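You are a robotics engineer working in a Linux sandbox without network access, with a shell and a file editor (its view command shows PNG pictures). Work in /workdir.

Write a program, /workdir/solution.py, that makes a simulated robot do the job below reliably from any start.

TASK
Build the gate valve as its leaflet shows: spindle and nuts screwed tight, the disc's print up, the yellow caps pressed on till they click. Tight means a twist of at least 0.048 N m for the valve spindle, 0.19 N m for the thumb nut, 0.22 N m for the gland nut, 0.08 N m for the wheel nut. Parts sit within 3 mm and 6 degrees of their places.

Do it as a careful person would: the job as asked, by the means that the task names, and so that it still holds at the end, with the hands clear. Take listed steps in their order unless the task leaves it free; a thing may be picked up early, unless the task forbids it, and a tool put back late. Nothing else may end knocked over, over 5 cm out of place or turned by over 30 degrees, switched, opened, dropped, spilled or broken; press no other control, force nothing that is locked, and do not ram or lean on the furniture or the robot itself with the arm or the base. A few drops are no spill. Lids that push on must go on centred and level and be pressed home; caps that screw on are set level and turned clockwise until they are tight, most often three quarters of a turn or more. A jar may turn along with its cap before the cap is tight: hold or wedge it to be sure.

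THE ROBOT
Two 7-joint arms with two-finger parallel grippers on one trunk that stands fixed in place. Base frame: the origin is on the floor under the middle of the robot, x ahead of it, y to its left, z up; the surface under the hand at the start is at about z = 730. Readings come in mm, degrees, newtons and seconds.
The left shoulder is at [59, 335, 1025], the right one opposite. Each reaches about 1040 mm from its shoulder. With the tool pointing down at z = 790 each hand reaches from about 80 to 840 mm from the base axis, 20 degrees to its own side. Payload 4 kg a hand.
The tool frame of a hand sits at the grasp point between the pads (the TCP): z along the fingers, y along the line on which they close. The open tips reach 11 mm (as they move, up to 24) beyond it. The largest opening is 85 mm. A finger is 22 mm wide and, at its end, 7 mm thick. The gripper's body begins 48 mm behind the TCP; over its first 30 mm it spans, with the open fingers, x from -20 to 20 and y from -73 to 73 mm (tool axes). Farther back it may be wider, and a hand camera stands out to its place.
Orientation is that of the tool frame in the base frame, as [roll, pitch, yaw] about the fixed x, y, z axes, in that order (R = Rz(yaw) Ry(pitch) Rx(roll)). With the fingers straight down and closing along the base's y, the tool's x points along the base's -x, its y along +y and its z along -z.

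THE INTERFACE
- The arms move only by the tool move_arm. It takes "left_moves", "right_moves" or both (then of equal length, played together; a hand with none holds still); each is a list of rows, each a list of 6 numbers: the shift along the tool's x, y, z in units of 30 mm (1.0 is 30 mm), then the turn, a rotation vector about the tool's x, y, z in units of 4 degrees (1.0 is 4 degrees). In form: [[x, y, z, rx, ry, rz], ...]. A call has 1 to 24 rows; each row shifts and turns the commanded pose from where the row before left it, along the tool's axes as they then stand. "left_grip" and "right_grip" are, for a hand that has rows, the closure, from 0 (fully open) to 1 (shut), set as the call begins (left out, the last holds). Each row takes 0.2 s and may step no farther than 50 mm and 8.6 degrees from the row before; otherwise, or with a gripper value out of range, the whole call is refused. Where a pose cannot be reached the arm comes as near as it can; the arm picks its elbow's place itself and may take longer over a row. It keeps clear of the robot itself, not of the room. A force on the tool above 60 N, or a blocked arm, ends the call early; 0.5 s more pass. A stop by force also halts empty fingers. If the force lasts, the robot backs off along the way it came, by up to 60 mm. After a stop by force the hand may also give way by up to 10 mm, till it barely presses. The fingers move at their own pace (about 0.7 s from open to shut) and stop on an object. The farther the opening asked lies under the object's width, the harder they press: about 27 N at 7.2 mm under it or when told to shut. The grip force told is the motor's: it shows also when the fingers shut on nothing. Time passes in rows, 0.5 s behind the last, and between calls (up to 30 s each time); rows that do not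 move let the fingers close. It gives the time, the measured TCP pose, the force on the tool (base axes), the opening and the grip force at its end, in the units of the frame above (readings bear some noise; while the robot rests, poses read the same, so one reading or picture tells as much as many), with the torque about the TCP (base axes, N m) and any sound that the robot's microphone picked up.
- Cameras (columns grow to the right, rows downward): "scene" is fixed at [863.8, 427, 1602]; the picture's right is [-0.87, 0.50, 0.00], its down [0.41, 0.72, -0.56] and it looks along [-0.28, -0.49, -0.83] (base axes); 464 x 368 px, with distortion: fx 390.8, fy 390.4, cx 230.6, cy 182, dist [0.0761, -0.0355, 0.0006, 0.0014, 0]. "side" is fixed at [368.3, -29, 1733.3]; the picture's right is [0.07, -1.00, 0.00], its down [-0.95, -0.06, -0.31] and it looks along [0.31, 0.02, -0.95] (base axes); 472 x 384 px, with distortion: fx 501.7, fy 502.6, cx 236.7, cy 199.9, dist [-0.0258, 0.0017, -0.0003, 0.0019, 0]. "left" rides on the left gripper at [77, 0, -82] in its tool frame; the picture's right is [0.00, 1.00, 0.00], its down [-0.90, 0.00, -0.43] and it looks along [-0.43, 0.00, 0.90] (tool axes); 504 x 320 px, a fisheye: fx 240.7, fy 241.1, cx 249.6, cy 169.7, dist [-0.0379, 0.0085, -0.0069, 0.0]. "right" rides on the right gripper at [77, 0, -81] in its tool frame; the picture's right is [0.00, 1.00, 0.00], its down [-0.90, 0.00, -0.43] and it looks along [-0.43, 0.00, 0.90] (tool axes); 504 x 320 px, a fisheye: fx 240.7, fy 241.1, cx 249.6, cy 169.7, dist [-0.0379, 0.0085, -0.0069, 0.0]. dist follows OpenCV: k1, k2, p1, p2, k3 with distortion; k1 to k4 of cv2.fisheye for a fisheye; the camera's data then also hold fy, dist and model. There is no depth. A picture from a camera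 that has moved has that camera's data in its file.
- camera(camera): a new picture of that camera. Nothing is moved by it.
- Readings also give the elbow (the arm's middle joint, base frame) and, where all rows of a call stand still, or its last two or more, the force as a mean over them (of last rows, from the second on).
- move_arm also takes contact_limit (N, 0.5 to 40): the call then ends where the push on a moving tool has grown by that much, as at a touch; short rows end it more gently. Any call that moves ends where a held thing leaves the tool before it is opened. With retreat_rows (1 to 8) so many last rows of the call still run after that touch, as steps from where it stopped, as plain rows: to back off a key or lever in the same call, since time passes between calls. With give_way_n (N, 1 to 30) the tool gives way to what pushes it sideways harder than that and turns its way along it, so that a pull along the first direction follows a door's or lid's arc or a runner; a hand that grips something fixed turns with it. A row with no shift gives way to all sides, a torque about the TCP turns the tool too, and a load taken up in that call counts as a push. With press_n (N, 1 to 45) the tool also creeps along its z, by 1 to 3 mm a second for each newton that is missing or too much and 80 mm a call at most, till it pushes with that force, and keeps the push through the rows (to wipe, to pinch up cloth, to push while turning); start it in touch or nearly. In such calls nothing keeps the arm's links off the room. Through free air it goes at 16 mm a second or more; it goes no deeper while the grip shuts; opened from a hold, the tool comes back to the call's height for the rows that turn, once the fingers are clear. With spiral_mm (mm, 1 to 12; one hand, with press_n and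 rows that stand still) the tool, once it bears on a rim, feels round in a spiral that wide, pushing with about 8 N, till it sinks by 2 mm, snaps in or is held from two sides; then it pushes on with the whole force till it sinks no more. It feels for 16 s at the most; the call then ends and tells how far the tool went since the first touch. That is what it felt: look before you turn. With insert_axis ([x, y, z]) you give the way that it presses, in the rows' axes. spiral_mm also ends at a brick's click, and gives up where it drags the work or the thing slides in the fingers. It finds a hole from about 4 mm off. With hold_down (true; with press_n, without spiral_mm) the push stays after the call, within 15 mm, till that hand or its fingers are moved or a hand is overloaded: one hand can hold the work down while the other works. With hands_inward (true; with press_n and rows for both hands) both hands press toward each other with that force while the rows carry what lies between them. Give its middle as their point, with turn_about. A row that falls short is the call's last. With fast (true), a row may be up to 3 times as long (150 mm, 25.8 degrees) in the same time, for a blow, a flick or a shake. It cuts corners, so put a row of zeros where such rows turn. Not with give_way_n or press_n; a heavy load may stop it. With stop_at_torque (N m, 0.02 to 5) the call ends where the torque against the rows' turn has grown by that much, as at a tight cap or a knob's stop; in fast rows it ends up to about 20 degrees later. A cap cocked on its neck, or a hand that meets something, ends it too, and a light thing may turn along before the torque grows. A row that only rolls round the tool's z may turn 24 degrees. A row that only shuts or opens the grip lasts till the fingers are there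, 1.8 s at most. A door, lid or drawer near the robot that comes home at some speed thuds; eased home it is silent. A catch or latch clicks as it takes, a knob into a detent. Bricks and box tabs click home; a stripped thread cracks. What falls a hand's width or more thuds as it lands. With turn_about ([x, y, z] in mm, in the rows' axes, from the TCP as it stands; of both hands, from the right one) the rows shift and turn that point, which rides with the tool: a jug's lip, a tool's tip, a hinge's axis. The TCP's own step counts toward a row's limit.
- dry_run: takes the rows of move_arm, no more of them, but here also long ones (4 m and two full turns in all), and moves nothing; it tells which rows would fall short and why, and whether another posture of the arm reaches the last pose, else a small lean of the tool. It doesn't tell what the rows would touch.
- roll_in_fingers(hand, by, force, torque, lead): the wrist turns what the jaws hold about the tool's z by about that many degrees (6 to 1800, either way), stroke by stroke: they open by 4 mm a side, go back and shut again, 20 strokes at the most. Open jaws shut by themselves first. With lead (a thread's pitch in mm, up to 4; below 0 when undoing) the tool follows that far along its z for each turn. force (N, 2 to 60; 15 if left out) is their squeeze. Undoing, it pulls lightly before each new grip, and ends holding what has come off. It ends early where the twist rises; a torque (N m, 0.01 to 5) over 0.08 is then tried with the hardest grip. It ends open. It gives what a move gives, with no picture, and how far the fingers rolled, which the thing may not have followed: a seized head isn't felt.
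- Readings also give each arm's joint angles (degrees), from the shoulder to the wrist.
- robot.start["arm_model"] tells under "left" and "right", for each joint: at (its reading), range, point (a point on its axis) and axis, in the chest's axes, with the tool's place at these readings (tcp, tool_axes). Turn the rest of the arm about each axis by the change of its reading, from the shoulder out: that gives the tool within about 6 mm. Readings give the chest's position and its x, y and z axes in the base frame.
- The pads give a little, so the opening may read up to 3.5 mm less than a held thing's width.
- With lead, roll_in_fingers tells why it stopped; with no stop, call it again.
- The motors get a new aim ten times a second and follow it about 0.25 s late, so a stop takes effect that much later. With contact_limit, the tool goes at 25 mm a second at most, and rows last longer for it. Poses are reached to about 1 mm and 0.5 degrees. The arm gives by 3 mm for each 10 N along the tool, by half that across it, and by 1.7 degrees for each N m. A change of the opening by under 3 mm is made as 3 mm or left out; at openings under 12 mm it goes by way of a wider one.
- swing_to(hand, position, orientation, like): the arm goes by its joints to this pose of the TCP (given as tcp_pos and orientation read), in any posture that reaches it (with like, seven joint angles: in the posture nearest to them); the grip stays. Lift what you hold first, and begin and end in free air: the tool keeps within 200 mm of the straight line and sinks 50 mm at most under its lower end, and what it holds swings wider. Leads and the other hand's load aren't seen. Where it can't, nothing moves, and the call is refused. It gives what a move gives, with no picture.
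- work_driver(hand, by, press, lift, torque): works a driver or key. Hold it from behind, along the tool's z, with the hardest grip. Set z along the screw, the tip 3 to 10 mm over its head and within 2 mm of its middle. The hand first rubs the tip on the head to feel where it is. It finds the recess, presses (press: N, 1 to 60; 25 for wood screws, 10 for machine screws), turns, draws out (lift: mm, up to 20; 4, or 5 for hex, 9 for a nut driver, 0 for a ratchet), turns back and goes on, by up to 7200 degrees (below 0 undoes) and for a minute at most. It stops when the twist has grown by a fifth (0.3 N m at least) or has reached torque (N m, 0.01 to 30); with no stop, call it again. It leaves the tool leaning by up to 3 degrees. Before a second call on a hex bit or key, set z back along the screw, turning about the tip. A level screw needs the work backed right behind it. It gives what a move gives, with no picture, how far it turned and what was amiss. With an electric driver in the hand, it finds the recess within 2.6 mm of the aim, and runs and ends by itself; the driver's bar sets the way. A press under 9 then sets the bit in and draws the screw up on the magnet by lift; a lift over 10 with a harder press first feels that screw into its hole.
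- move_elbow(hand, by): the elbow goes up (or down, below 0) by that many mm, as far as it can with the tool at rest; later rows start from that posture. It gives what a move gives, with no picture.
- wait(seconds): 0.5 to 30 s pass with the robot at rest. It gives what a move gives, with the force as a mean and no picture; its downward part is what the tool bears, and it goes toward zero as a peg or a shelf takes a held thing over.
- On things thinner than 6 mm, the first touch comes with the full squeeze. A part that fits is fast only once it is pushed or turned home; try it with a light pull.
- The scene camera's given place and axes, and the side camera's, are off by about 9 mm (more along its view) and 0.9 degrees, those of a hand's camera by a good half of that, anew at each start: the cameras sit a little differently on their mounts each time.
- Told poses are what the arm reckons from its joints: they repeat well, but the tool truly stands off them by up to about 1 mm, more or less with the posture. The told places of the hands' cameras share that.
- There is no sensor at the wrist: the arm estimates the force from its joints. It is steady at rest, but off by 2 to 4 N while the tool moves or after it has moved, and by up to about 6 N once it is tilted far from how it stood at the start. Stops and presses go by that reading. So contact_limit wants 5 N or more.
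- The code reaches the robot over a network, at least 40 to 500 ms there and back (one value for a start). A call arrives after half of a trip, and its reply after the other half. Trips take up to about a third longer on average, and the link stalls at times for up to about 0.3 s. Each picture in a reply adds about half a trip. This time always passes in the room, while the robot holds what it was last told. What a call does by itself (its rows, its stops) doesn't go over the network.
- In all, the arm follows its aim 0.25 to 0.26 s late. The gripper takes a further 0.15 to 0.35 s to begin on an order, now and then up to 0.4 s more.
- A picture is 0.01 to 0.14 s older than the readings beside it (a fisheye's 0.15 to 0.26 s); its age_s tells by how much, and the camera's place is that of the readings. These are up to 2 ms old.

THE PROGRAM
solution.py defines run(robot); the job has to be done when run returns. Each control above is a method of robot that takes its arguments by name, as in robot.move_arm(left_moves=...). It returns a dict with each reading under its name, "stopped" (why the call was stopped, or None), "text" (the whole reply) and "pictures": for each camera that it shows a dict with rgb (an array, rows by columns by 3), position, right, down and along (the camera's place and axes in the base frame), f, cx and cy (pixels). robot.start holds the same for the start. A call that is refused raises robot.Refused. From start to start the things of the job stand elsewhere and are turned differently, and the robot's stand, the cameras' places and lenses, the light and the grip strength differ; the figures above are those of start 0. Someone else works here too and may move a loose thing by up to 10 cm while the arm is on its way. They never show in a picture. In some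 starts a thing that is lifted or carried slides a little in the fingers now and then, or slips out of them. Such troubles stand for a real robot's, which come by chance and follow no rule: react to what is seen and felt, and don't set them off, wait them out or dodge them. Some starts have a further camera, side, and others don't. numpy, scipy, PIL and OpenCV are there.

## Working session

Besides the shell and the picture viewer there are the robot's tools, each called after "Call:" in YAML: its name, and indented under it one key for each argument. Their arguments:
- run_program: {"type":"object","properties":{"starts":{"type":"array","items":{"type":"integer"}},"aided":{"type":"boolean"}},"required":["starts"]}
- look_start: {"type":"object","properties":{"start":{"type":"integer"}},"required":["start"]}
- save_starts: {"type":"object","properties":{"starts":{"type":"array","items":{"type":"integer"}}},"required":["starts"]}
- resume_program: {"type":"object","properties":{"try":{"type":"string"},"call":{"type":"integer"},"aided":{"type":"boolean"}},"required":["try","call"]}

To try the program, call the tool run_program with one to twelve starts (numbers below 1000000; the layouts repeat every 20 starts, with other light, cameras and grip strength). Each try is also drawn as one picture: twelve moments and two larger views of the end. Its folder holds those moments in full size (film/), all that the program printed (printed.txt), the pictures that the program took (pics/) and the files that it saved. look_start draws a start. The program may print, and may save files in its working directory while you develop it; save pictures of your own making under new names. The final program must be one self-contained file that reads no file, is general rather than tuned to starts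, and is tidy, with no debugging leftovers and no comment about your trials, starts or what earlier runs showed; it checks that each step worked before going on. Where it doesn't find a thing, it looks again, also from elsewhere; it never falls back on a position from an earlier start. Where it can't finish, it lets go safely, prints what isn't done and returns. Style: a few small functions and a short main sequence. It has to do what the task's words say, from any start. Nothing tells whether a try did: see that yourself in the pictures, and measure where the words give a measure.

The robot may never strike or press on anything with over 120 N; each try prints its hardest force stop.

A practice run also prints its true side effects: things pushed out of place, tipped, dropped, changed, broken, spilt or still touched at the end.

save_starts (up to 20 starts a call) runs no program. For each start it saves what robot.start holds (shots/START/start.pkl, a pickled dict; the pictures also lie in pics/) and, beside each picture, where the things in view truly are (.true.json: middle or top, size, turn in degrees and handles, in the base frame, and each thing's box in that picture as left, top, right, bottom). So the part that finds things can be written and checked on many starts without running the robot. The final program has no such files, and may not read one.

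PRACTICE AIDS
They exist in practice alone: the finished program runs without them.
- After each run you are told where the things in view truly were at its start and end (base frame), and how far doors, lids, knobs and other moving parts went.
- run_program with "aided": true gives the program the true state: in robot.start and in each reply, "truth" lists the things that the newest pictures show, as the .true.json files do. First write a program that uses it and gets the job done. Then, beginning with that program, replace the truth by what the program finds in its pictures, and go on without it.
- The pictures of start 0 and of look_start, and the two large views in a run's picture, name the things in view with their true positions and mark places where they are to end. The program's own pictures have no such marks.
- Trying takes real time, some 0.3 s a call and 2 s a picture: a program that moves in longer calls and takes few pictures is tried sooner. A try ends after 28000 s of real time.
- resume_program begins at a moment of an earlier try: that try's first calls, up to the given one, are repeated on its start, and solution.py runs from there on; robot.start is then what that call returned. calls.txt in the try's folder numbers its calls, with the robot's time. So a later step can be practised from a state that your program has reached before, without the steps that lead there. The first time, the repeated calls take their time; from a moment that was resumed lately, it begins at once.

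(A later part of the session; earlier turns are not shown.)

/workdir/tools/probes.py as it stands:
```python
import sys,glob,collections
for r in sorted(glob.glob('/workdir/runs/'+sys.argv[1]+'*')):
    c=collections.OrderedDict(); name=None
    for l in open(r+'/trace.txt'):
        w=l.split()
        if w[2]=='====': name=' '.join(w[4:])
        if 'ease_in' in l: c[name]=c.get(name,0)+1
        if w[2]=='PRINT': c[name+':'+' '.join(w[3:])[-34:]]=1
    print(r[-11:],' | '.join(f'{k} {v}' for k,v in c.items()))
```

Call:
run_program:
  starts: [66,67,68,69,70,71,72,73,74,75,76,77]

```text
start 66: the program ran to its end; ended at 2367 s after 961 calls; force stops 0; side effects: none; picture: runs/041_start66/film.png
truly, at the start (base frame, mm): gate wedge middle [768.0, 299.0, 785.0], turned -99.0 degrees; thrust washer middle [752.0, 187.0, 757.0], turned -99.0 degrees; bonnet gasket middle [603.0, 269.0, 758.0], turned -99.0 degrees; valve bonnet middle [586.0, 14.0, 762.0], turned -79.0 degrees; bonnet washer middle [755.0, -248.0, 757.0], turned -100.0 degrees; bonnet washer middle [701.0, -239.0, 757.0], turned -100.0 degrees; packing ring middle [693.0, 310.0, 757.0], turned -99.0 degrees; packing ring middle [685.0, 257.0, 757.0], turned -99.0 degrees; packing ring middle [677.0, 203.0, 757.0], turned -99.0 degrees; packing gland middle [647.0, -229.0, 754.0], turned -100.0 degrees; spare handwheel middle [619.0, -120.0, 734.0], turned -57.0 degrees; wheel disc middle [637.0, -282.0, 757.0], turned -100.0 degrees; valve spindle middle [760.0, 240.0, 807.0], turned -99.0 degrees; thumb nut middle [746.0, -301.0, 755.0], turned -100.0 degrees; stud cap middle [736.0, -355.0, 755.0], turned -100.0 degrees; thumb nut middle [691.0, -292.0, 755.0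], turned -100.0 degrees
truly, at the end (base frame, mm): gate wedge middle [740.0, -20.0, 787.0], turned -92.0 degrees; thrust washer middle [740.0, -20.0, 836.0], turned -119.0 degrees; bonnet gasket middle [740.0, -20.0, 809.0], turned -90.0 degrees; valve bonnet middle [740.0, -20.0, 843.0], turned -91.0 degrees; bonnet washer middle [740.0, -74.0, 821.0], turned -78.0 degrees; bonnet washer middle [740.0, 33.0, 821.0], turned -141.0 degrees; packing ring middle [740.0, -20.0, 867.0], turned -115.0 degrees; packing ring middle [740.0, -20.0, 861.0], turned -94.0 degrees; packing ring middle [740.0, -20.0, 855.0], turned -100.0 degrees; packing gland middle [740.0, -20.0, 876.0], turned -101.0 degrees; spare handwheel middle [740.0, -21.0, 905.0], turned -92.0 degrees; wheel disc middle [739.0, -21.0, 910.0], turned -102.0 degrees; valve spindle middle [740.0, -21.0, 865.0], turned -92.0 degrees; thumb nut middle [740.0, -74.0, 829.0], turned -50.0 degrees; stud cap middle [740.0, -74.0, 846.0], turned -75.0 degrees; thumb nut middle [740.0, 34.0, 829.0], turned -157.0 degrees
end #961 t2367

start 67: the program ran to its end; ended at 3110 s after 1354 calls; force stops 0; side effects: none; picture: runs/041_start67/film.png
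truly, at the start (base frame, mm): gate wedge middle [727.0, 290.0, 785.0], turned -89.0 degrees; thrust washer middle [731.0, 177.0, 757.0], turned -89.0 degrees; bonnet gasket middle [570.0, 232.0, 758.0], turned -89.0 degrees; valve bonnet middle [568.0, 44.0, 762.0], turned -78.0 degrees; bonnet washer middle [755.0, -301.0, 757.0], turned -125.0 degrees; bonnet washer middle [710.0, -270.0, 757.0], turned -125.0 degrees; packing ring middle [652.0, 288.0, 757.0], turned -89.0 degrees; packing ring middle [653.0, 234.0, 757.0], turned -89.0 degrees; packing ring middle [654.0, 180.0, 757.0], turned -89.0 degrees; packing gland middle [665.0, -238.0, 754.0], turned -125.0 degrees; spare handwheel middle [575.0, -90.0, 734.0], turned -100.0 degrees; wheel disc middle [634.0, -283.0, 757.0], turned -125.0 degrees; valve spindle middle [730.0, 230.0, 807.0], turned -89.0 degrees; thumb nut middle [724.0, -346.0, 755.0], turned -125.0 degrees; stud cap middle [694.0, -390.0, 755.0], turned -125.0 degrees; thumb nut middle [679.0, -314.0, 755.0], turned -125.0 degrees
truly, at the end (base frame, mm): bonnet gasket middle [741.0, -20.0, 809.0], turned -90.0 degrees; valve bonnet middle [740.0, -20.0, 843.0], turned -91.0 degrees; bonnet washer middle [740.0, -74.0, 821.0], turned -98.0 degrees; bonnet washer middle [740.0, 34.0, 821.0], turned -164.0 degrees; packing ring middle [741.0, -20.0, 867.0], turned -99.0 degrees; packing ring middle [740.0, -20.0, 855.0], turned -103.0 degrees; packing gland middle [740.0, -20.0, 876.0], turned -126.0 degrees; spare handwheel middle [741.0, -20.0, 904.0], turned -92.0 degrees; wheel disc middle [742.0, -20.0, 910.0], turned -125.0 degrees; valve spindle middle [741.0, -20.0, 865.0], turned -92.0 degrees; thumb nut middle [740.0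, -74.0, 829.0], turned -51.0 degrees; stud cap middle [740.0, -74.0, 846.0], turned -100.0 degrees; thumb nut middle [740.0, 34.0, 829.0], turned 178.0 degrees; stud cap middle [740.0, 34.0, 846.0], turned -162.0 degrees; gland nut middle [740.0, -20.0, 877.0], turned -71.0 degrees; wheel nut middle [741.0, -20.0, 917.0], turned -56.0 degrees
#338 the bonnet does not go on; trying again
#465 the bonnet does not go on; trying again
#597 the bonnet does not go on; trying again
944 REFUSED swing_to it found no way there; nothing moved
980 REFUSED swing_to it found no way there; nothing moved
end #1354 t3110

start 68: the program ran to its end; ended at 2261 s after 981 calls; force stops 0; side effects: none; picture: runs/041_start68/film.png
truly, at the start (base frame, mm): gate wedge middle [738.0, 317.0, 785.0], turned -76.0 degrees; thrust washer middle [768.0, 208.0, 757.0], turned -76.0 degrees; bonnet gasket middle [598.0, 225.0, 758.0], turned -76.0 degrees; valve bonnet middle [567.0, 19.0, 762.0], turned -92.0 degrees; bonnet washer middle [761.0, -239.0, 757.0], turned -97.0 degrees; bonnet washer middle [706.0, -233.0, 757.0], turned -97.0 degrees; packing ring middle [665.0, 298.0, 757.0], turned -76.0 degrees; packing ring middle [679.0, 245.0, 757.0], turned -76.0 degrees; packing ring middle [692.0, 193.0, 757.0], turned -76.0 degrees; packing gland middle [652.0, -226.0, 754.0], turned -97.0 degrees; spare handwheel middle [566.0, -112.0, 734.0], turned -74.0 degrees; wheel disc middle [645.0, -280.0, 757.0], turned -97.0 degrees; valve spindle middle [754.0, 260.0, 807.0], turned -76.0 degrees; thumb nut middle [755.0, -293.0, 755.0], turned -97.0 degrees; stud cap middle [748.0, -346.0, 755.0], turned -97.0 degrees; thumb nut middle [700.0, -286.0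, 755.0], turned -97.0 degrees
truly, at the end (base frame, mm): gate wedge middle [740.0, -20.0, 787.0], turned -92.0 degrees; thrust washer middle [740.0, -20.0, 836.0], turned -78.0 degrees; bonnet gasket middle [740.0, -20.0, 809.0], turned -90.0 degrees; valve bonnet middle [740.0, -21.0, 843.0], turned -91.0 degrees; bonnet washer middle [739.0, -74.0, 821.0], turned -71.0 degrees; bonnet washer middle [740.0, 34.0, 821.0], turned -132.0 degrees; packing ring middle [740.0, -21.0, 867.0], turned -88.0 degrees; packing ring middle [740.0, -21.0, 861.0], turned -87.0 degrees; packing ring middle [740.0, -21.0, 855.0], turned -86.0 degrees; packing gland middle [740.0, -21.0, 876.0], turned -95.0 degrees; spare handwheel middle [740.0, -21.0, 905.0], turned -92.0 degrees; wheel disc middle [740.0, -21.0, 910.0], turned -98.0 degrees; valve spindle middle [740.0, -21.0, 865.0], turned -92.0 degrees; thumb nut middle [740.0, -74.0, 829.0], turned -65.0 degrees; stud cap middle [740.0, -74.0, 846.0], turned -71.0 degrees; thumb nut middle [740.0, 34.0, 829.0], turned -170.0 degrees
end #981 t2261

start 69: the program ran to its end; ended at 2311 s after 1030 calls; force stops 0; side effects: none; picture: runs/041_start69/film.png
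truly, at the start (base frame, mm): gate wedge middle [771.0, 298.0, 785.0], turned -86.0 degrees; thrust washer middle [780.0, 185.0, 757.0], turned -86.0 degrees; bonnet gasket middle [616.0, 231.0, 758.0], turned -86.0 degrees; valve bonnet middle [572.0, 24.0, 762.0], turned -59.0 degrees; bonnet washer middle [761.0, -217.0, 757.0], turned -98.0 degrees; bonnet washer middle [706.0, -209.0, 757.0], turned -98.0 degrees; packing ring middle [695.0, 291.0, 757.0], turned -86.0 degrees; packing ring middle [699.0, 237.0, 757.0], turned -86.0 degrees; packing ring middle [703.0, 183.0, 757.0], turned -86.0 degrees; packing gland middle [652.0, -201.0, 754.0], turned -98.0 degrees; spare handwheel middle [610.0, -112.0, 734.0], turned -73.0 degrees; wheel disc middle [644.0, -255.0, 757.0], turned -98.0 degrees; valve spindle middle [776.0, 238.0, 807.0], turned -86.0 degrees; thumb nut middle [753.0, -271.0, 755.0], turned -98.0 degrees; stud cap middle [745.0, -324.0, 755.0], turned -98.0 degrees; thumb nut middle [698.0, -263.0, 755.0], turned -98.0 degrees
truly, at the end (base frame, mm): gate wedge middle [740.0, -20.0, 787.0], turned -92.0 degrees; thrust washer middle [740.0, -20.0, 836.0], turned -116.0 degrees; bonnet gasket middle [739.0, -20.0, 809.0], turned -90.0 degrees; valve bonnet middle [740.0, -21.0, 843.0], turned -90.0 degrees; bonnet washer middle [740.0, -75.0, 821.0], turned -76.0 degrees; bonnet washer middle [740.0, 33.0, 821.0], turned -126.0 degrees; packing ring middle [740.0, -20.0, 867.0], turned -96.0 degrees; packing ring middle [740.0, -21.0, 861.0], turned -102.0 degrees; packing ring middle [740.0, -21.0, 855.0], turned -101.0 degrees; packing gland middle [740.0, -21.0, 876.0], turned -101.0 degrees; spare handwheel middle [739.0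, -21.0, 904.0], turned -91.0 degrees; wheel disc middle [739.0, -20.0, 910.0], turned -78.0 degrees; valve spindle middle [740.0, -20.0, 865.0], turned -91.0 degrees; thumb nut middle [740.0, -74.0, 829.0], turned -49.0 degrees; stud cap middle [740.0, -74.0, 846.0], turned -71.0 degrees; thumb nut middle [740.0, 34.0, 829.0], turned -156.0 degrees
end #1030 t2310

start 70: the program ran to its end; ended at 2214 s after 952 calls; force stops 0; side effects: none; picture: runs/041_start70/film.png
truly, at the start (base frame, mm): gate wedge middle [743.0, 337.0, 785.0], turned -73.0 degrees; thrust washer middle [777.0, 229.0, 757.0], turned -73.0 degrees; bonnet gasket middle [607.0, 238.0, 758.0], turned -73.0 degrees; valve bonnet middle [569.0, 50.0, 762.0], turned -77.0 degrees; bonnet washer middle [721.0, -216.0, 757.0], turned -86.0 degrees; bonnet washer middle [666.0, -220.0, 757.0], turned -86.0 degrees; packing ring middle [671.0, 314.0, 757.0], turned -73.0 degrees; packing ring middle [686.0, 262.0, 757.0], turned -73.0 degrees; packing ring middle [702.0, 210.0, 757.0], turned -73.0 degrees; packing gland middle [611.0, -224.0, 754.0], turned -86.0 degrees; spare handwheel middle [577.0, -82.0, 734.0], turned -62.0 degrees; wheel disc middle [615.0, -278.0, 757.0], turned -86.0 degrees; valve spindle middle [761.0, 279.0, 807.0], turned -73.0 degrees; thumb nut middle [725.0, -270.0, 755.0], turned -86.0 degrees; stud cap middle [729.0, -323.0, 755.0], turned -86.0 degrees; thumb nut middle [670.0, -274.0, 755.0], turned -86.0 degrees
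truly, at the end (base frame, mm): gate wedge middle [740.0, -20.0, 787.0], turned -92.0 degrees; thrust washer middle [740.0, -21.0, 836.0], turned -74.0 degrees; bonnet gasket middle [740.0, -20.0, 809.0], turned -90.0 degrees; valve bonnet middle [740.0, -20.0, 843.0], turned -90.0 degrees; bonnet washer middle [740.0, -74.0, 821.0], turned -62.0 degrees; bonnet washer middle [740.0, 34.0, 821.0], turned -127.0 degrees; packing ring middle [739.0, -21.0, 867.0], turned -79.0 degrees; packing ring middle [739.0, -20.0, 861.0], turned -93.0 degrees; packing ring middle [739.0, -20.0, 855.0], turned -77.0 degrees; packing gland middle [739.0, -21.0, 876.0], turned -87.0 degrees; spare handwheel middle [739.0, -21.0, 905.0], turned -93.0 degrees; wheel disc middle [739.0, -21.0, 910.0], turned -87.0 degrees; valve spindle middle [739.0, -21.0, 865.0], turned -92.0 degrees; thumb nut middle [740.0, -74.0, 829.0], turned -42.0 degrees; stud cap middle [740.0, -74.0, 846.0], turned -59.0 degrees; thumb nut middle [740.0, 34.0, 829.0], turned -147.0 degrees
end #952 t2214

start 71: the program ran to its end; ended at 2268 s after 988 calls; force stops 0; side effects: none; picture: runs/041_start71/film.png
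truly, at the start (base frame, mm): gate wedge middle [764.0, 317.0, 785.0], turned -94.0 degrees; thrust washer middle [757.0, 205.0, 757.0], turned -94.0 degrees; bonnet gasket middle [602.0, 275.0, 758.0], turned -94.0 degrees; valve bonnet middle [620.0, 39.0, 762.0], turned -84.0 degrees; bonnet washer middle [754.0, -204.0, 757.0], turned -90.0 degrees; bonnet washer middle [699.0, -205.0, 757.0], turned -90.0 degrees; packing ring middle [689.0, 322.0, 757.0], turned -94.0 degrees; packing ring middle [685.0, 269.0, 757.0], turned -94.0 degrees; packing ring middle [681.0, 215.0, 757.0], turned -94.0 degrees; packing gland middle [644.0, -205.0, 754.0], turned -90.0 degrees; spare handwheel middle [558.0, -119.0, 734.0], turned -85.0 degrees; wheel disc middle [645.0, -259.0, 757.0], turned -90.0 degrees; valve spindle middle [761.0, 258.0, 807.0], turned -94.0 degrees; thumb nut middle [755.0, -258.0, 755.0], turned -90.0 degrees; stud cap middle [755.0, -312.0, 755.0], turned -90.0 degrees; thumb nut middle [700.0, -259.0, 755.0], turned -90.0 degrees
truly, at the end (base frame, mm): gate wedge middle [740.0, -20.0, 787.0], turned -92.0 degrees; thrust washer middle [739.0, -21.0, 835.0], turned -105.0 degrees; bonnet gasket middle [740.0, -20.0, 809.0], turned -90.0 degrees; valve bonnet middle [739.0, -20.0, 843.0], turned -90.0 degrees; bonnet washer middle [739.0, -74.0, 821.0], turned -63.0 degrees; bonnet washer middle [740.0, 33.0, 821.0], turned -126.0 degrees; packing ring middle [739.0, -20.0, 867.0], turned -118.0 degrees; packing ring middle [739.0, -20.0, 861.0], turned -103.0 degrees; packing ring middle [739.0, -20.0, 855.0], turned -91.0 degrees; packing gland middle [739.0, -20.0, 876.0], turned -117.0 degrees; spare handwheel middle [738.0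, -21.0, 904.0], turned -95.0 degrees; wheel disc middle [738.0, -20.0, 910.0], turned -91.0 degrees; valve spindle middle [739.0, -20.0, 865.0], turned -96.0 degrees; thumb nut middle [740.0, -74.0, 829.0], turned -52.0 degrees; stud cap middle [740.0, -74.0, 846.0], turned -64.0 degrees; thumb nut middle [740.0, 34.0, 829.0], turned -160.0 degrees
end #988 t2268

start 72: the program ran to its end; ended at 2423 s after 996 calls; force stops 0; side effects: none; picture: runs/041_start72/film.png
truly, at the start (base frame, mm): gate wedge middle [716.0, 305.0, 785.0], turned -89.0 degrees; thrust washer middle [719.0, 192.0, 757.0], turned -89.0 degrees; bonnet gasket middle [558.0, 249.0, 758.0], turned -89.0 degrees; valve bonnet middle [589.0, 64.0, 762.0], turned -105.0 degrees; bonnet washer middle [761.0, -246.0, 757.0], turned -97.0 degrees; bonnet washer middle [706.0, -240.0, 757.0], turned -97.0 degrees; packing ring middle [640.0, 304.0, 757.0], turned -89.0 degrees; packing ring middle [641.0, 250.0, 757.0], turned -89.0 degrees; packing ring middle [642.0, 196.0, 757.0], turned -89.0 degrees; packing gland middle [652.0, -234.0, 754.0], turned -97.0 degrees; spare handwheel middle [597.0, -69.0, 734.0], turned -88.0 degrees; wheel disc middle [645.0, -287.0, 757.0], turned -97.0 degrees; valve spindle middle [718.0, 245.0, 807.0], turned -89.0 degrees; thumb nut middle [755.0, -300.0, 755.0], turned -97.0 degrees; stud cap middle [748.0, -354.0, 755.0], turned -97.0 degrees; thumb nut middle [700.0, -294.0, 755.0], turned -97.0 degrees
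truly, at the end (base frame, mm): gate wedge middle [740.0, -20.0, 787.0], turned -92.0 degrees; bonnet gasket middle [740.0, -20.0, 809.0], turned -91.0 degrees; valve bonnet middle [740.0, -20.0, 843.0], turned -91.0 degrees; bonnet washer middle [739.0, -74.0, 821.0], turned -71.0 degrees; bonnet washer middle [740.0, 34.0, 821.0], turned -134.0 degrees; packing ring middle [739.0, -20.0, 867.0], turned -99.0 degrees; packing gland middle [740.0, -20.0, 876.0], turned -88.0 degrees; spare handwheel middle [622.0, -63.0, 734.0], turned -92.0 degrees; wheel disc middle [645.0, -287.0, 757.0], turned -97.0 degrees; valve spindle middle [739.0, -20.0, 865.0], turned -92.0 degrees; thumb nut middle [740.0, -74.0, 829.0], turned -52.0 degrees; stud cap middle [740.0, -74.0, 846.0], turned -71.0 degrees; thumb nut middle [740.0, 34.0, 829.0], turned -159.0 degrees; stud cap middle [740.0, 34.0, 846.0], turned -134.0 degrees; gland nut middle [740.0, -20.0, 877.0], turned -47.0 degrees; wheel nut middle [739.0, -20.0, 917.0], turned -51.0 degrees
#55 the wedge slipped out of the fingers; trying again
708 REFUSED swing_to it found no way there; nothing moved
#850 the right arm was stopped; trying again
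#852 FAILED handwheel the handwheel slipped out of the fingers
#862 the place for the disc is not as it should be; trying again
#872 the place for the disc is not as it should be; trying again
#882 the place for the disc is not as it should be; trying again
#892 the place for the disc is not as it should be
#894 FAILED disc the disc could not be put on
end #996 t2423

start 73: the program ran to its end; ended at 2257 s after 998 calls; force stops 0; side effects: none; picture: runs/041_start73/film.png
truly, at the start (base frame, mm): gate wedge middle [745.0, 282.0, 785.0], turned -84.0 degrees; thrust washer middle [759.0, 170.0, 757.0], turned -84.0 degrees; bonnet gasket middle [594.0, 209.0, 758.0], turned -84.0 degrees; valve bonnet middle [624.0, 26.0, 762.0], turned -82.0 degrees; bonnet washer middle [777.0, -239.0, 757.0], turned -89.0 degrees; bonnet washer middle [722.0, -239.0, 757.0], turned -89.0 degrees; packing ring middle [670.0, 272.0, 757.0], turned -84.0 degrees; packing ring middle [676.0, 219.0, 757.0], turned -84.0 degrees; packing ring middle [682.0, 165.0, 757.0], turned -84.0 degrees; packing gland middle [667.0, -240.0, 754.0], turned -89.0 degrees; spare handwheel middle [604.0, -123.0, 734.0], turned -54.0 degrees; wheel disc middle [668.0, -294.0, 757.0], turned -89.0 degrees; valve spindle middle [753.0, 222.0, 807.0], turned -84.0 degrees; thumb nut middle [778.0, -293.0, 755.0], turned -89.0 degrees; stud cap middle [778.0, -347.0, 755.0], turned -89.0 degrees; thumb nut middle [723.0, -293.0, 755.0], turned -89.0 degrees
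truly, at the end (base frame, mm): gate wedge middle [740.0, -20.0, 787.0], turned -92.0 degrees; thrust washer middle [740.0, -20.0, 835.0], turned -99.0 degrees; bonnet gasket middle [740.0, -20.0, 809.0], turned -90.0 degrees; valve bonnet middle [740.0, -20.0, 843.0], turned -91.0 degrees; bonnet washer middle [740.0, -74.0, 821.0], turned -62.0 degrees; bonnet washer middle [740.0, 34.0, 821.0], turned -126.0 degrees; packing ring middle [740.0, -20.0, 867.0], turned -100.0 degrees; packing ring middle [740.0, -20.0, 861.0], turned -95.0 degrees; packing ring middle [740.0, -20.0, 855.0], turned -91.0 degrees; packing gland middle [741.0, -20.0, 876.0], turned -116.0 degrees; spare handwheel middle [741.0, -21.0, 904.0], turned -93.0 degrees; wheel disc middle [741.0, -21.0, 910.0], turned -88.0 degrees; valve spindle middle [740.0, -20.0, 865.0], turned -92.0 degrees; thumb nut middle [740.0, -74.0, 829.0], turned -40.0 degrees; stud cap middle [740.0, -74.0, 846.0], turned -63.0 degrees; thumb nut middle [740.0, 34.0, 829.0], turned -149.0 degrees
#322 the fingers missed the thumb nut 1; trying again
end #998 t2257

start 74: the program ran to its end; ended at 454 s after 182 calls; force stops 0; side effects: none; picture: runs/041_start74/film.png
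truly, at the start (base frame, mm): gate wedge middle [724.0, 296.0, 785.0], turned -86.0 degrees; thrust washer middle [734.0, 183.0, 757.0], turned -86.0 degrees; bonnet gasket middle [570.0, 229.0, 758.0], turned -86.0 degrees; valve bonnet middle [604.0, 22.0, 762.0], turned -78.0 degrees; bonnet washer middle [766.0, -264.0, 757.0], turned -106.0 degrees; bonnet washer middle [714.0, -248.0, 757.0], turned -106.0 degrees; packing ring middle [648.0, 289.0, 757.0], turned -86.0 degrees; packing ring middle [652.0, 235.0, 757.0], turned -86.0 degrees; packing ring middle [657.0, 181.0, 757.0], turned -86.0 degrees; packing gland middle [661.0, -233.0, 754.0], turned -106.0 degrees; spare handwheel middle [576.0, -123.0, 734.0], turned -48.0 degrees; wheel disc middle [646.0, -284.0, 757.0], turned -106.0 degrees; valve spindle middle [730.0, 236.0, 807.0], turned -86.0 degrees; thumb nut middle [751.0, -315.0, 755.0], turned -106.0 degrees; stud cap middle [736.0, -367.0, 755.0], turned -106.0 degrees; thumb nut middle [698.0, -300.0, 755.0], turned -106.0 degrees
truly, at the end (base frame, mm): gate wedge middle [740.0, -21.0, 787.0], turned -90.0 degrees; thrust washer middle [734.0, 183.0, 757.0], turned -86.0 degrees; bonnet gasket middle [740.0, -23.0, 831.0], turned -90.0 degrees; valve bonnet middle [604.0, 22.0, 762.0], turned -78.0 degrees; bonnet washer middle [766.0, -264.0, 757.0], turned -106.0 degrees; bonnet washer middle [714.0, -248.0, 757.0], turned -106.0 degrees; packing ring middle [648.0, 289.0, 757.0], turned -86.0 degrees; packing ring middle [652.0, 235.0, 757.0], turned -86.0 degrees; packing ring middle [657.0, 181.0, 757.0], turned -86.0 degrees; packing gland middle [661.0, -233.0, 754.0], turned -106.0 degrees; spare handwheel middle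 [576.0, -123.0, 734.0], turned -48.0 degrees; wheel disc middle [646.0, -284.0, 757.0], turned -106.0 degrees; valve spindle middle [735.0, -20.0, 865.0], turned -90.0 degrees; thumb nut middle [751.0, -315.0, 755.0], turned -106.0 degrees; stud cap middle [736.0, -367.0, 755.0], turned -106.0 degrees; thumb nut middle [698.0, -300.0, 755.0], turned -106.0 degrees
#177 Stopped: the gasket is not seen on its seat. Not done: gasket, thrust washer, bonnet, washer 1, washer 2, thumb nut 1, thumb nut 2, cap 1, cap 2, packing ring 1, packing ring 2, packing ring 3, gland, gland nut, handwheel, disc, wheel nut.
end #182 t454

start 75: the program ran to its end; ended at 2617 s after 1061 calls; force stops 0; side effects: none; picture: runs/041_start75/film.png
truly, at the start (base frame, mm): gate wedge middle [764.0, 313.0, 785.0], turned -91.0 degrees; thrust washer middle [763.0, 200.0, 757.0], turned -91.0 degrees; bonnet gasket middle [604.0, 262.0, 758.0], turned -91.0 degrees; valve bonnet middle [567.0, 15.0, 762.0], turned -95.0 degrees; bonnet washer middle [741.0, -232.0, 757.0], turned -80.0 degrees; bonnet washer middle [687.0, -241.0, 757.0], turned -80.0 degrees; packing ring middle [688.0, 314.0, 757.0], turned -91.0 degrees; packing ring middle [687.0, 260.0, 757.0], turned -91.0 degrees; packing ring middle [686.0, 206.0, 757.0], turned -91.0 degrees; packing gland middle [633.0, -251.0, 754.0], turned -80.0 degrees; spare handwheel middle [566.0, -121.0, 734.0], turned -105.0 degrees; wheel disc middle [642.0, -304.0, 757.0], turned -80.0 degrees; valve spindle middle [764.0, 253.0, 807.0], turned -91.0 degrees; thumb nut middle [751.0, -285.0, 755.0], turned -80.0 degrees; stud cap middle [760.0, -338.0, 755.0], turned -80.0 degrees; thumb nut middle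 [696.0, -295.0, 755.0], turned -80.0 degrees
truly, at the end (base frame, mm): gate wedge middle [740.0, -20.0, 787.0], turned -91.0 degrees; thrust washer middle [740.0, -20.0, 835.0], turned -110.0 degrees; bonnet gasket middle [741.0, -20.0, 809.0], turned -90.0 degrees; valve bonnet middle [740.0, -20.0, 843.0], turned -91.0 degrees; bonnet washer middle [739.0, -74.0, 821.0], turned -67.0 degrees; bonnet washer middle [740.0, 33.0, 821.0], turned -127.0 degrees; packing ring middle [740.0, -20.0, 867.0], turned -91.0 degrees; packing ring middle [740.0, -20.0, 861.0], turned -100.0 degrees; packing ring middle [740.0, -20.0, 855.0], turned -104.0 degrees; packing gland middle [740.0, -20.0, 876.0], turned -82.0 degrees; spare handwheel middle [741.0, -20.0, 904.0], turned -91.0 degrees; wheel disc middle [741.0, -20.0, 910.0], turned -84.0 degrees; valve spindle middle [740.0, -20.0, 865.0], turned -91.0 degrees; thumb nut middle [740.0, -74.0, 829.0], turned -43.0 degrees; stud cap middle [740.0, -74.0, 846.0], turned -82.0 degrees; thumb nut middle [740.0, 34.0, 829.0], turned -147.0 degrees
#227 the gasket does not go on; trying again
240 REFUSED swing_to it found no way there; nothing moved
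end #1061 t2617

start 76: the program ran to its end; ended at 2563 s after 986 calls; force stops 0; side effects: none; picture: runs/041_start76/film.png
truly, at the start (base frame, mm): gate wedge middle [788.0, 299.0, 785.0], turned -108.0 degrees; thrust washer middle [756.0, 190.0, 757.0], turned -108.0 degrees; bonnet gasket middle [621.0, 294.0, 758.0], turned -108.0 degrees; valve bonnet middle [589.0, 49.0, 762.0], turned -103.0 degrees; bonnet washer middle [765.0, -208.0, 757.0], turned -91.0 degrees; bonnet washer middle [710.0, -207.0, 757.0], turned -91.0 degrees; packing ring middle [716.0, 320.0, 757.0], turned -108.0 degrees; packing ring middle [700.0, 269.0, 757.0], turned -108.0 degrees; packing ring middle [684.0, 217.0, 757.0], turned -108.0 degrees; packing gland middle [655.0, -206.0, 754.0], turned -91.0 degrees; spare handwheel middle [638.0, -98.0, 734.0], turned -77.0 degrees; wheel disc middle [654.0, -260.0, 757.0], turned -91.0 degrees; valve spindle middle [772.0, 241.0, 807.0], turned -108.0 degrees; thumb nut middle [764.0, -262.0, 755.0], turned -91.0 degrees; stud cap middle [764.0, -316.0, 755.0], turned -91.0 degrees; thumb nut middle [709.0, -261.0, 755.0], turned -91.0 degrees
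truly, at the end (base frame, mm): gate wedge middle [740.0, -20.0, 787.0], turned -92.0 degrees; thrust washer middle [740.0, -21.0, 836.0], turned -114.0 degrees; bonnet gasket middle [740.0, -20.0, 809.0], turned -90.0 degrees; valve bonnet middle [740.0, -20.0, 843.0], turned -90.0 degrees; bonnet washer middle [739.0, -74.0, 821.0], turned -64.0 degrees; bonnet washer middle [739.0, 34.0, 821.0], turned -125.0 degrees; packing ring middle [740.0, -20.0, 867.0], turned -117.0 degrees; packing ring middle [740.0, -20.0, 861.0], turned -114.0 degrees; packing ring middle [740.0, -20.0, 855.0], turned -121.0 degrees; packing gland middle [740.0, -20.0, 876.0], turned -114.0 degrees; spare handwheel middle [740.0, -21.0, 905.0], turned -92.0 degrees; wheel disc middle [740.0, -21.0, 910.0], turned -91.0 degrees; valve spindle middle [740.0, -20.0, 865.0], turned -92.0 degrees; thumb nut middle [740.0, -74.0, 829.0], turned -53.0 degrees; stud cap middle [740.0, -74.0, 846.0], turned -64.0 degrees; thumb nut middle [740.0, 34.0, 829.0], turned -160.0 degrees
#162 the gasket is not on both studs; trying again
end #986 t2562

start 77: the program ran to its end; ended at 2261 s after 1006 calls; force stops 0; side effects: none; picture: runs/041_start77/film.png
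truly, at the start (base frame, mm): gate wedge middle [752.0, 279.0, 785.0], turned -109.0 degrees; thrust washer middle [717.0, 171.0, 757.0], turned -109.0 degrees; bonnet gasket middle [584.0, 277.0, 758.0], turned -109.0 degrees; valve bonnet middle [635.0, 13.0, 762.0], turned -86.0 degrees; bonnet washer middle [758.0, -212.0, 757.0], turned -89.0 degrees; bonnet washer middle [703.0, -212.0, 757.0], turned -89.0 degrees; packing ring middle [680.0, 302.0, 757.0], turned -109.0 degrees; packing ring middle [663.0, 251.0, 757.0], turned -109.0 degrees; packing ring middle [646.0, 199.0, 757.0], turned -109.0 degrees; packing gland middle [648.0, -213.0, 754.0], turned -89.0 degrees; spare handwheel middle [553.0, -103.0, 734.0], turned -75.0 degrees; wheel disc middle [649.0, -267.0, 757.0], turned -89.0 degrees; valve spindle middle [734.0, 221.0, 807.0], turned -109.0 degrees; thumb nut middle [759.0, -266.0, 755.0], turned -89.0 degrees; stud cap middle [759.0, -320.0, 755.0], turned -89.0 degrees; thumb nut middle [704.0, -266.0, 755.0], turned -89.0 degrees
truly, at the end (base frame, mm): gate wedge middle [740.0, -20.0, 787.0], turned -92.0 degrees; thrust washer middle [739.0, -21.0, 836.0], turned -119.0 degrees; bonnet gasket middle [740.0, -20.0, 809.0], turned -90.0 degrees; valve bonnet middle [740.0, -20.0, 843.0], turned -90.0 degrees; bonnet washer middle [740.0, -74.0, 821.0], turned -63.0 degrees; bonnet washer middle [740.0, 34.0, 821.0], turned -127.0 degrees; packing ring middle [739.0, -20.0, 867.0], turned -123.0 degrees; packing ring middle [739.0, -20.0, 861.0], turned -122.0 degrees; packing ring middle [739.0, -20.0, 855.0], turned -117.0 degrees; packing gland middle [740.0, -20.0, 876.0], turned -117.0 degrees; spare handwheel middle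 [740.0, -21.0, 905.0], turned -93.0 degrees; wheel disc middle [739.0, -21.0, 910.0], turned -88.0 degrees; valve spindle middle [740.0, -20.0, 865.0], turned -91.0 degrees; thumb nut middle [740.0, -74.0, 829.0], turned -90.0 degrees; stud cap middle [740.0, -74.0, 846.0], turned -64.0 degrees; thumb nut middle [740.0, 34.0, 829.0], turned -157.0 degrees
#433 the thumb nut 2 slipped out of the fingers; trying again
end #1006 t2261
```

```bash
cd /workdir; python3 tools/probes.py 041; sed -n '/==== 16 hand/,/==== 17/p' runs/041_start72/trace.txt | cut -c1-170 | head -40; awk '$1>=840 && $1<=854' runs/041_start72/log.txt | cut -c1-330
```

```text
041_start66 bonnet 2
041_start67 gasket 2 | bonnet 66 | bonnet:onnet does not go on; trying again 1
041_start68 disc 4 | wheel nut 4
041_start69 washer 1 7 | washer 2 4 | disc 7
041_start70 
041_start71 handwheel 3
041_start72 wedge:d out of the fingers; trying again 1 | washer 2 4 | handwheel:ight arm was stopped; trying again 1 | handwheel:ndwheel slipped out of the fingers 1 | disc: not as it should be; trying again 1 | disc:or the disc is not as it should be 1 | disc: disc the disc could not be put on 1
041_start73 gasket 2 | thumb nut 1:ssed the thumb nut 1; trying again 1 | gland 4
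041_start74 gasket 3 | gasket:d nut, handwheel, disc, wheel nut. 1
041_start75 gasket 22 | gasket:asket does not go on; trying again 1
041_start76 gasket:is not on both studs; trying again 1
041_start77 thumb nut 2:d out of the fingers; trying again 1
#827 t1988 ==== 16 handwheel
#831 t1996 search see_place v831 d[-0.31  0.06  0.    0.  ] s0.97
#831 t1996 bright_spot v831 d[-1.   0.8] c73
#835 t2003 search see_place v835 d[-1.18  0.05  0.    0.  ] s0.91
#835 t2003 bright_spot v835 d[-0.8  0.4] c34
#839 t2009 place handwheel [599.44 -67.03 730.     1.13]
#844 t2018 search approach v844 d[-0.08 -0.65  0.    2.53] s0.81
#849 t2026 fetch handwheel w52.0 h34 point[-10.97  -0.    21.64] later30
#850 t2028 PRINT the right arm was stopped; trying again
#852 t2036 PRINT FAILED handwheel the handwheel slipped out of the fingers
#854 t2038 ==== 17 disc
840 t2012.1 move_arm right 6 {} p 594.9 -69.2 1001.9 o 179.6 -37.8 31.3 F -1.4 0.0 -1.5 T 0.01 -0.49 -0.05 w 60.5 g 0.0 q 27 20 4 104 -18 20 23
841 t2013.7 swing_to right 0 {} p 595.5 -70.0 1001.7 o 179.7 -37.9 31.3 F -1.6 -0.8 -2.5 T 0.16 -0.56 -0.07 w 60.5 g 0.1 q 20 20 -4 104 -9 19 15
842 t2015.5 move_arm right 5 {'right_grip': 0.24} p 594.8 -69.8 827.6 o 180.0 -38.0 31.0 F -3.4 0.6 -1.3 T 0.05 -0.63 -0.33 w 65.5 g 0.0 q 15 40 -11 114 -8 -11 18
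843 t2018.3 move_arm right 10 {'contact_limit': 15} p 595.1 -69.3 782.1 o 180.0 -38.0 31.0 F -3.6 -0.4 -0.4 T 0.20 -0.52 -0.26 w 65.5 g 0.0 q 15 46 -12 115 -7 -18 18
844 camera right
845 t2019.7 move_arm right 1 {} p 595.4 -70.9 781.9 o 179.8 -38.0 33.8 F -3.0 0.3 -2.4 T 0.24 -0.59 -0.34 w 65.5 g 0.1 q 12 46 -14 114 -3 -17 19
846 t2021.7 move_arm right 6 {'contact_limit': 12} p 595.5 -70.7 758.1 o 179.9 -38.0 33.8 F -2.2 -0.6 -0.9 T 0.33 -0.45 -0.19 w 65.5 g 0.1 q 12 50 -14 114 -3 -20 19
847 t2023.0 move_arm right 3 {'contact_limit': 9} p 595.4 -70.4 752.9 o 179.9 -38.0 33.8 F -3.5 0.1 -1.2 T 0.22 -0.64 -0.31 w 65.5 g 0.0 q 12 51 -14 114 -3 -21 19
848 t2024.9 move_arm right 1 {'right_grip': 1.0} p 595.5 -70.4 753.8 o 179.9 -38.1 33.8 F -3.1 1.0 1.4 T 0.19 -0.49 -0.27 w 52.0 g 24.4 q 12 51 -14 114 -2 -21 19
849 t2026.5 move_arm right 4 {} p 595.6 -70.4 767.2 o 180.0 -38.0 33.8 F -2.0 -1.6 -2.7 T 0.51 -0.60 0.04 w 52.0 g 25.3 q 12 49 -14 114 -3 -19 19
850 t2028.0 move_arm right 2 {} p 638.9 -75.9 811.4 o 179.9 -37.9 34.0 F -3.0 -1.2 -0.8 T 0.31 -0.63 -0.10 w 27.2 g 1.6 q 9 45 -15 106 -1 -7 19 stopped in row 2 (right hand): the held thing left the tool; the commanded pose is now the measured one
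851 t2033.5 move_arm right 24 {} p 638.4 -75.9 929.3 o 179.9 -38.0 33.9 F -3.1 0.2 -2.6 T 0.24 -0.73 -0.08 w 0.0 g 13.4 q 8 32 -16 102 -2 10 17
852 t2035.5 move_arm right 6 {} p 637.6 -76.1 958.8 o 179.9 -37.9 33.9 F -1.7 0.1 -2.9 T 0.21 -0.58 -0.19 w 0.0 g 13.3 q 8 29 -16 100 -3 15 16
853 t2037.1 move_arm right 1 {'right_grip': 0.74} p 637.7 -76.0 958.9 o 179.9 -37.9 33.9 F -1.7 0.3 -2.9 T 0.20 -0.59 -0.19 w 22.0 g 0.1 q 8 29 -16 100 -3 15 16
854 t2038.2 move_arm right 2 {} p 637.3 -76.3 1005.7 o 179.9 -37.9 33.9 F -3.5 0.3 -1.7 T 0.22 -0.77 -0.21 w 22.0 g 0.1 q 8 25 -16 96 -3 23 16
```

```bash
cd /workdir; for s in 74 75 76; do echo "--- $s"; sed -n '/==== 2 gasket/,/==== 3/p' runs/041_start$s/trace.txt | cut -c1-150 | head -48; done; grep -H "check_level\|fit v" runs/041_*/trace.txt | grep -c .
```

```text
--- 74
#138 t362 ==== 2 gasket
#142 t372 search see_place v142 d[-0.22 -0.7   0.    0.  ] s0.77
#142 t372 bright_spot v142 d[-0.4 -0.4] c57
#142 t372 place gasket [569.07 229.91 757.     4.51]
#147 t386 search approach v147 d[-0.03  0.51  0.    0.07] s1.00
#152 t396 fetch gasket w58.0 h-85 point[-7.27 -0.   16.28] later-90
#154 t399 fit v154 d[-1.08 -0.62  0.    0.  ] s0.94
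#154 t399 search see_in_hand v154 d[-1.06 -0.62  0.   -0.04] s0.94
#154 t399 fit v154 d[-0.05 -0.06 -0.32  0.09] s0.95
#154 t399 see_in_hand gasket lean38.0 heading-90.0
#160 t416 lower descend z846.2 (+5.2) xy[0.46 0.39] F[-0.6  2.6  6.4]
#163 t420 lower ease_in z847.9 (+6.2) xy[ 0.15 -0.47] F[-1.8  1.8  6.3]
#166 t426 lower ease_in z846.6 (+4.9) xy[0.53 0.36] F[-1.8  1.7  5.8]
#169 t431 lower ease_in z842.2 (+0.5) xy[ 0.63 -0.22] F[-0.1  1.1  1. ]
#170 t432 lower descend z842.2 (+1.2) xy[ 0.63 -0.22] F[0.6 1.7 0.8]
#171 t434 lower descend z836.8 (+0.8) xy[ 0.3  -0.82] F[-1.   1.2  1.3]
#172 t434 fit v172 d[ 0.35  1.1   0.   -0.88] s0.69
#175 t438 search check_seat v175 d[ 3.59 -2.01  0.   -3.6 ] s0.44
#177 t440 search check_seat v177 d[-1.11 -2.53  0.    1.67] s0.46
#177 t440 PRINT Stopped: the gasket is not seen on its seat. Not done: gasket, thrust washer, bonnet, washer 1, washer 2, thumb nut 1, thumb nut 2, ca
--- 75
#138 t354 ==== 2 gasket
#142 t364 search see_place v142 d[-0.77  0.69  0.    0.  ] s0.84
#142 t364 bright_spot v142 d[-0.2 -0.6] c75
#142 t364 place gasket [602.89 261.55 757.    -1.11]
#147 t379 search approach v147 d[0.01 0.15 0.   0.04] s1.00
#152 t388 fetch gasket w58.0 h-91 point[-6.57  0.   16.43] later-90
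#154 t391 fit v154 d[-1.13  0.37  0.    0.  ] s0.87
#154 t391 search see_in_hand v154 d[-1.14  0.37  0.    0.02] s0.87
#154 t391 fit v154 d[-0.01 -0.05 -0.3  -0.03] s0.85
#154 t391 see_in_hand gasket lean38.0 heading-90.0
#160 t405 lower descend z846.3 (+5.3) xy[ 0.76 -0.41] F[-2.1 -0.2  5.3]
#163 t409 lower ease_in z846.4 (+4.6) xy[0.72 0.32] F[0.8 0.  4.3]
#166 t414 lower ease_in z846.4 (+4.6) xy[0.78 0.32] F[-1.9  0.1  3. ]
#169 t418 lower ease_in z846.8 (+5.0) xy[ 0.93 -0.35] F[-2.1  0.5  4.8]
#172 t422 lower ease_in z846.2 (+4.4) xy[-0.11 -0.54] F[-1.9  0.9  3.3]
#175 t427 lower ease_in z846.7 (+4.9) xy[ 0.11 -0.91] F[-1.4  0.3  2.6]
#178 t431 lower ease_in z846.6 (+4.8) xy[ 0.43 -0.45] F[-2.8  0.6  5.7]
#181 t437 lower ease_in z846.6 (+4.8) xy[ 0.92 -0.38] F[-2.  -0.4  3.5]
#184 t442 lower ease_in z846.9 (+5.1) xy[ 0.82 -0.41] F[-2.1  0.1  4.6]
#187 t446 lower ease_in z846.7 (+4.9) xy[ 0.73 -0.77] F[-1.6 -1.2  4. ]
#190 t451 lower ease_in z846.7 (+4.9) xy[ 0.33 -0.87] F[-0.2  0.1  4.2]
#193 t456 lower ease_in z846.6 (+4.8) xy[ 0.33 -1.58] F[-1.6  1.   3.9]
#196 t460 lower ease_in z846.4 (+4.6) xy[-0.07 -0.59] F[-2.   0.2  4.1]
#200 t467 lower ease_in z846.6 (+4.8) xy[ 0.74 -0.21] F[0.  0.7 4. ]
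#203 t471 lower ease_in z846.4 (+4.6) xy[ 0.52 -0.13] F[-0.9  0.5  5.6]
#206 t476 lower ease_in z846.5 (+4.7) xy[ 0.06 -0.63] F[-1.1  0.4  3.3]
#209 t481 lower ease_in z846.6 (+4.8) xy[ 0.16 -1.13] F[-1.4  1.1  4. ]
#212 t485 lower ease_in z846.4 (+4.6) xy[ 0.98 -1.28] F[-0.1 -1.1  4.1]
#215 t489 lower ease_in z846.4 (+4.6) xy[ 0.4  -0.66] F[-1.7 -1.2  4.5]
#218 t494 lower ease_in z846.5 (+4.7) xy[ 0.46 -0.8 ] F[-0.8  0.3  5.3]
#221 t498 lower ease_in z846.1 (+4.3) xy[ 0.71 -0.85] F[-2.5  1.1  3.9]
#224 t502 lower ease_in z846.5 (+4.7) xy[ 0.8  -1.04] F[-0.8 -0.3  4.2]
#227 t507 lower ease_in z846.5 (+4.7) xy[ 0.47 -0.43] F[-1.9  0.   4.3]
#227 t507 PRINT the gasket does not go on; trying again
#232 t528 lower put_back z757.4 (+1.4) xy[0.15 0.13] F[-0.4 -0.8 -1.4]
#238 t543 search see_place v238 d[-0.59  0.54  0.    0.  ] s0.83
#238 t543 bright_spot v238 d[-0.2 -0.4] c65
#238 t543 place gasket [602.9  261.7  757.    -1.07]
#244 t553 search approach v244 d[ 0.68  2.87  0.   -6.53] s1.00
#249 t562 fetch gasket w58.0 h-98 point[-6.25 -0.   16.42] later-90
#251 t564 fit v251 d[-0.81  0.95  0.    0.  ] s0.85
#251 t564 search see_in_hand v251 d[-0.86  0.96  0.    0.13] s0.86
#251 t564 fit v251 d[-0.1  -0.24 -0.62  0.05] s0.93
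#251 t564 see_in_hand gasket lean38.0 heading-90.2
#257 t575 lower descend z841.0 (-0.0) xy[0.2  0.39] F[-0.9 -0.7 -0.5]
#258 t577 lower descend z835.3 (-0.7) xy[0.27 0.49] F[-0.6 -1.3  0.1]
#259 t577 fit v259 d[-0.18  0.17  0.   -0.46] s0.71
#262 t580 search check_seat v262 d[0.1  0.27 0.   0.12] s0.85
--- 76
#138 t373 ==== 2 gasket
#142 t382 search see_place v142 d[-0.27  0.66  0.    0.  ] s0.84
#142 t382 bright_spot v142 d[ 0.  -0.4] c53
#142 t382 place gasket [620.58 293.88 757.   -17.53]
#147 t396 search approach v147 d[ 0.37  0.6   0.   -0.04] s1.00
#152 t406 fetch gasket w58.0 h-108 point[-6.48 -0.   16.62] later-90
#154 t408 fit v154 d[-0.17 -0.26  0.    0.  ] s0.77
#154 t408 search see_in_hand v154 d[-0.1  -0.26  0.   -0.2 ] s0.78
#154 t408 fit v154 d[-0.18 -0.02 -0.81  0.1 ] s0.86
#154 t408 see_in_hand gasket lean38.0 heading-89.9
#160 t423 lower descend z840.7 (-0.3) xy[0.21 0.1 ] F[-2.6 -0.3 -2.8]
#161 t424 lower descend z835.7 (-0.3) xy[ 0.23 -0.2 ] F[-2.8  1.2 -1.7]
#162 t424 fit v162 d[ 0.23  0.01  0.   -0.92] s0.50
#162 t424 PRINT the gasket is not on both studs; trying again
#167 t446 lower put_back z757.8 (+1.8) xy[0.61 0.19] F[-2.  -0.9  1.2]
#173 t461 search see_place v173 d[-0.03  0.54  0.    0.  ] s0.84
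#173 t461 bright_spot v173 d[ 0.  -0.4] c48
#173 t461 place gasket [620.95 294.48 757.   -17.57]
#178 t475 search approach v178 d[ 1.17  0.62  0.   -0.52] s1.00
#183 t484 fetch gasket w58.0 h-108 point[-6.55 -0.   16.96] later-90
#185 t487 fit v185 d[-0.05 -0.47  0.    0.  ] s0.84
#185 t487 search see_in_hand v185 d[ 0.01 -0.46  0.   -0.16] s0.86
#185 t487 fit v185 d[-0.15 -0.02 -0.7   0.11] s0.87
#185 t487 see_in_hand gasket lean38.0 heading-90.0
#191 t501 lower descend z841.7 (+0.7) xy[-0.02 -0.16] F[-1.8  1.  -1.4]
#192 t503 lower descend z836.3 (+0.3) xy[ 0.08 -0.06] F[-2.   1.3 -0.5]
#193 t503 fit v193 d[0.14 0.   0.   0.58] s0.87
#196 t506 search check_seat v196 d[-0.05  0.89  0.    0.34] s0.91
#196 t506 ==== 3 thrust washer
244
```

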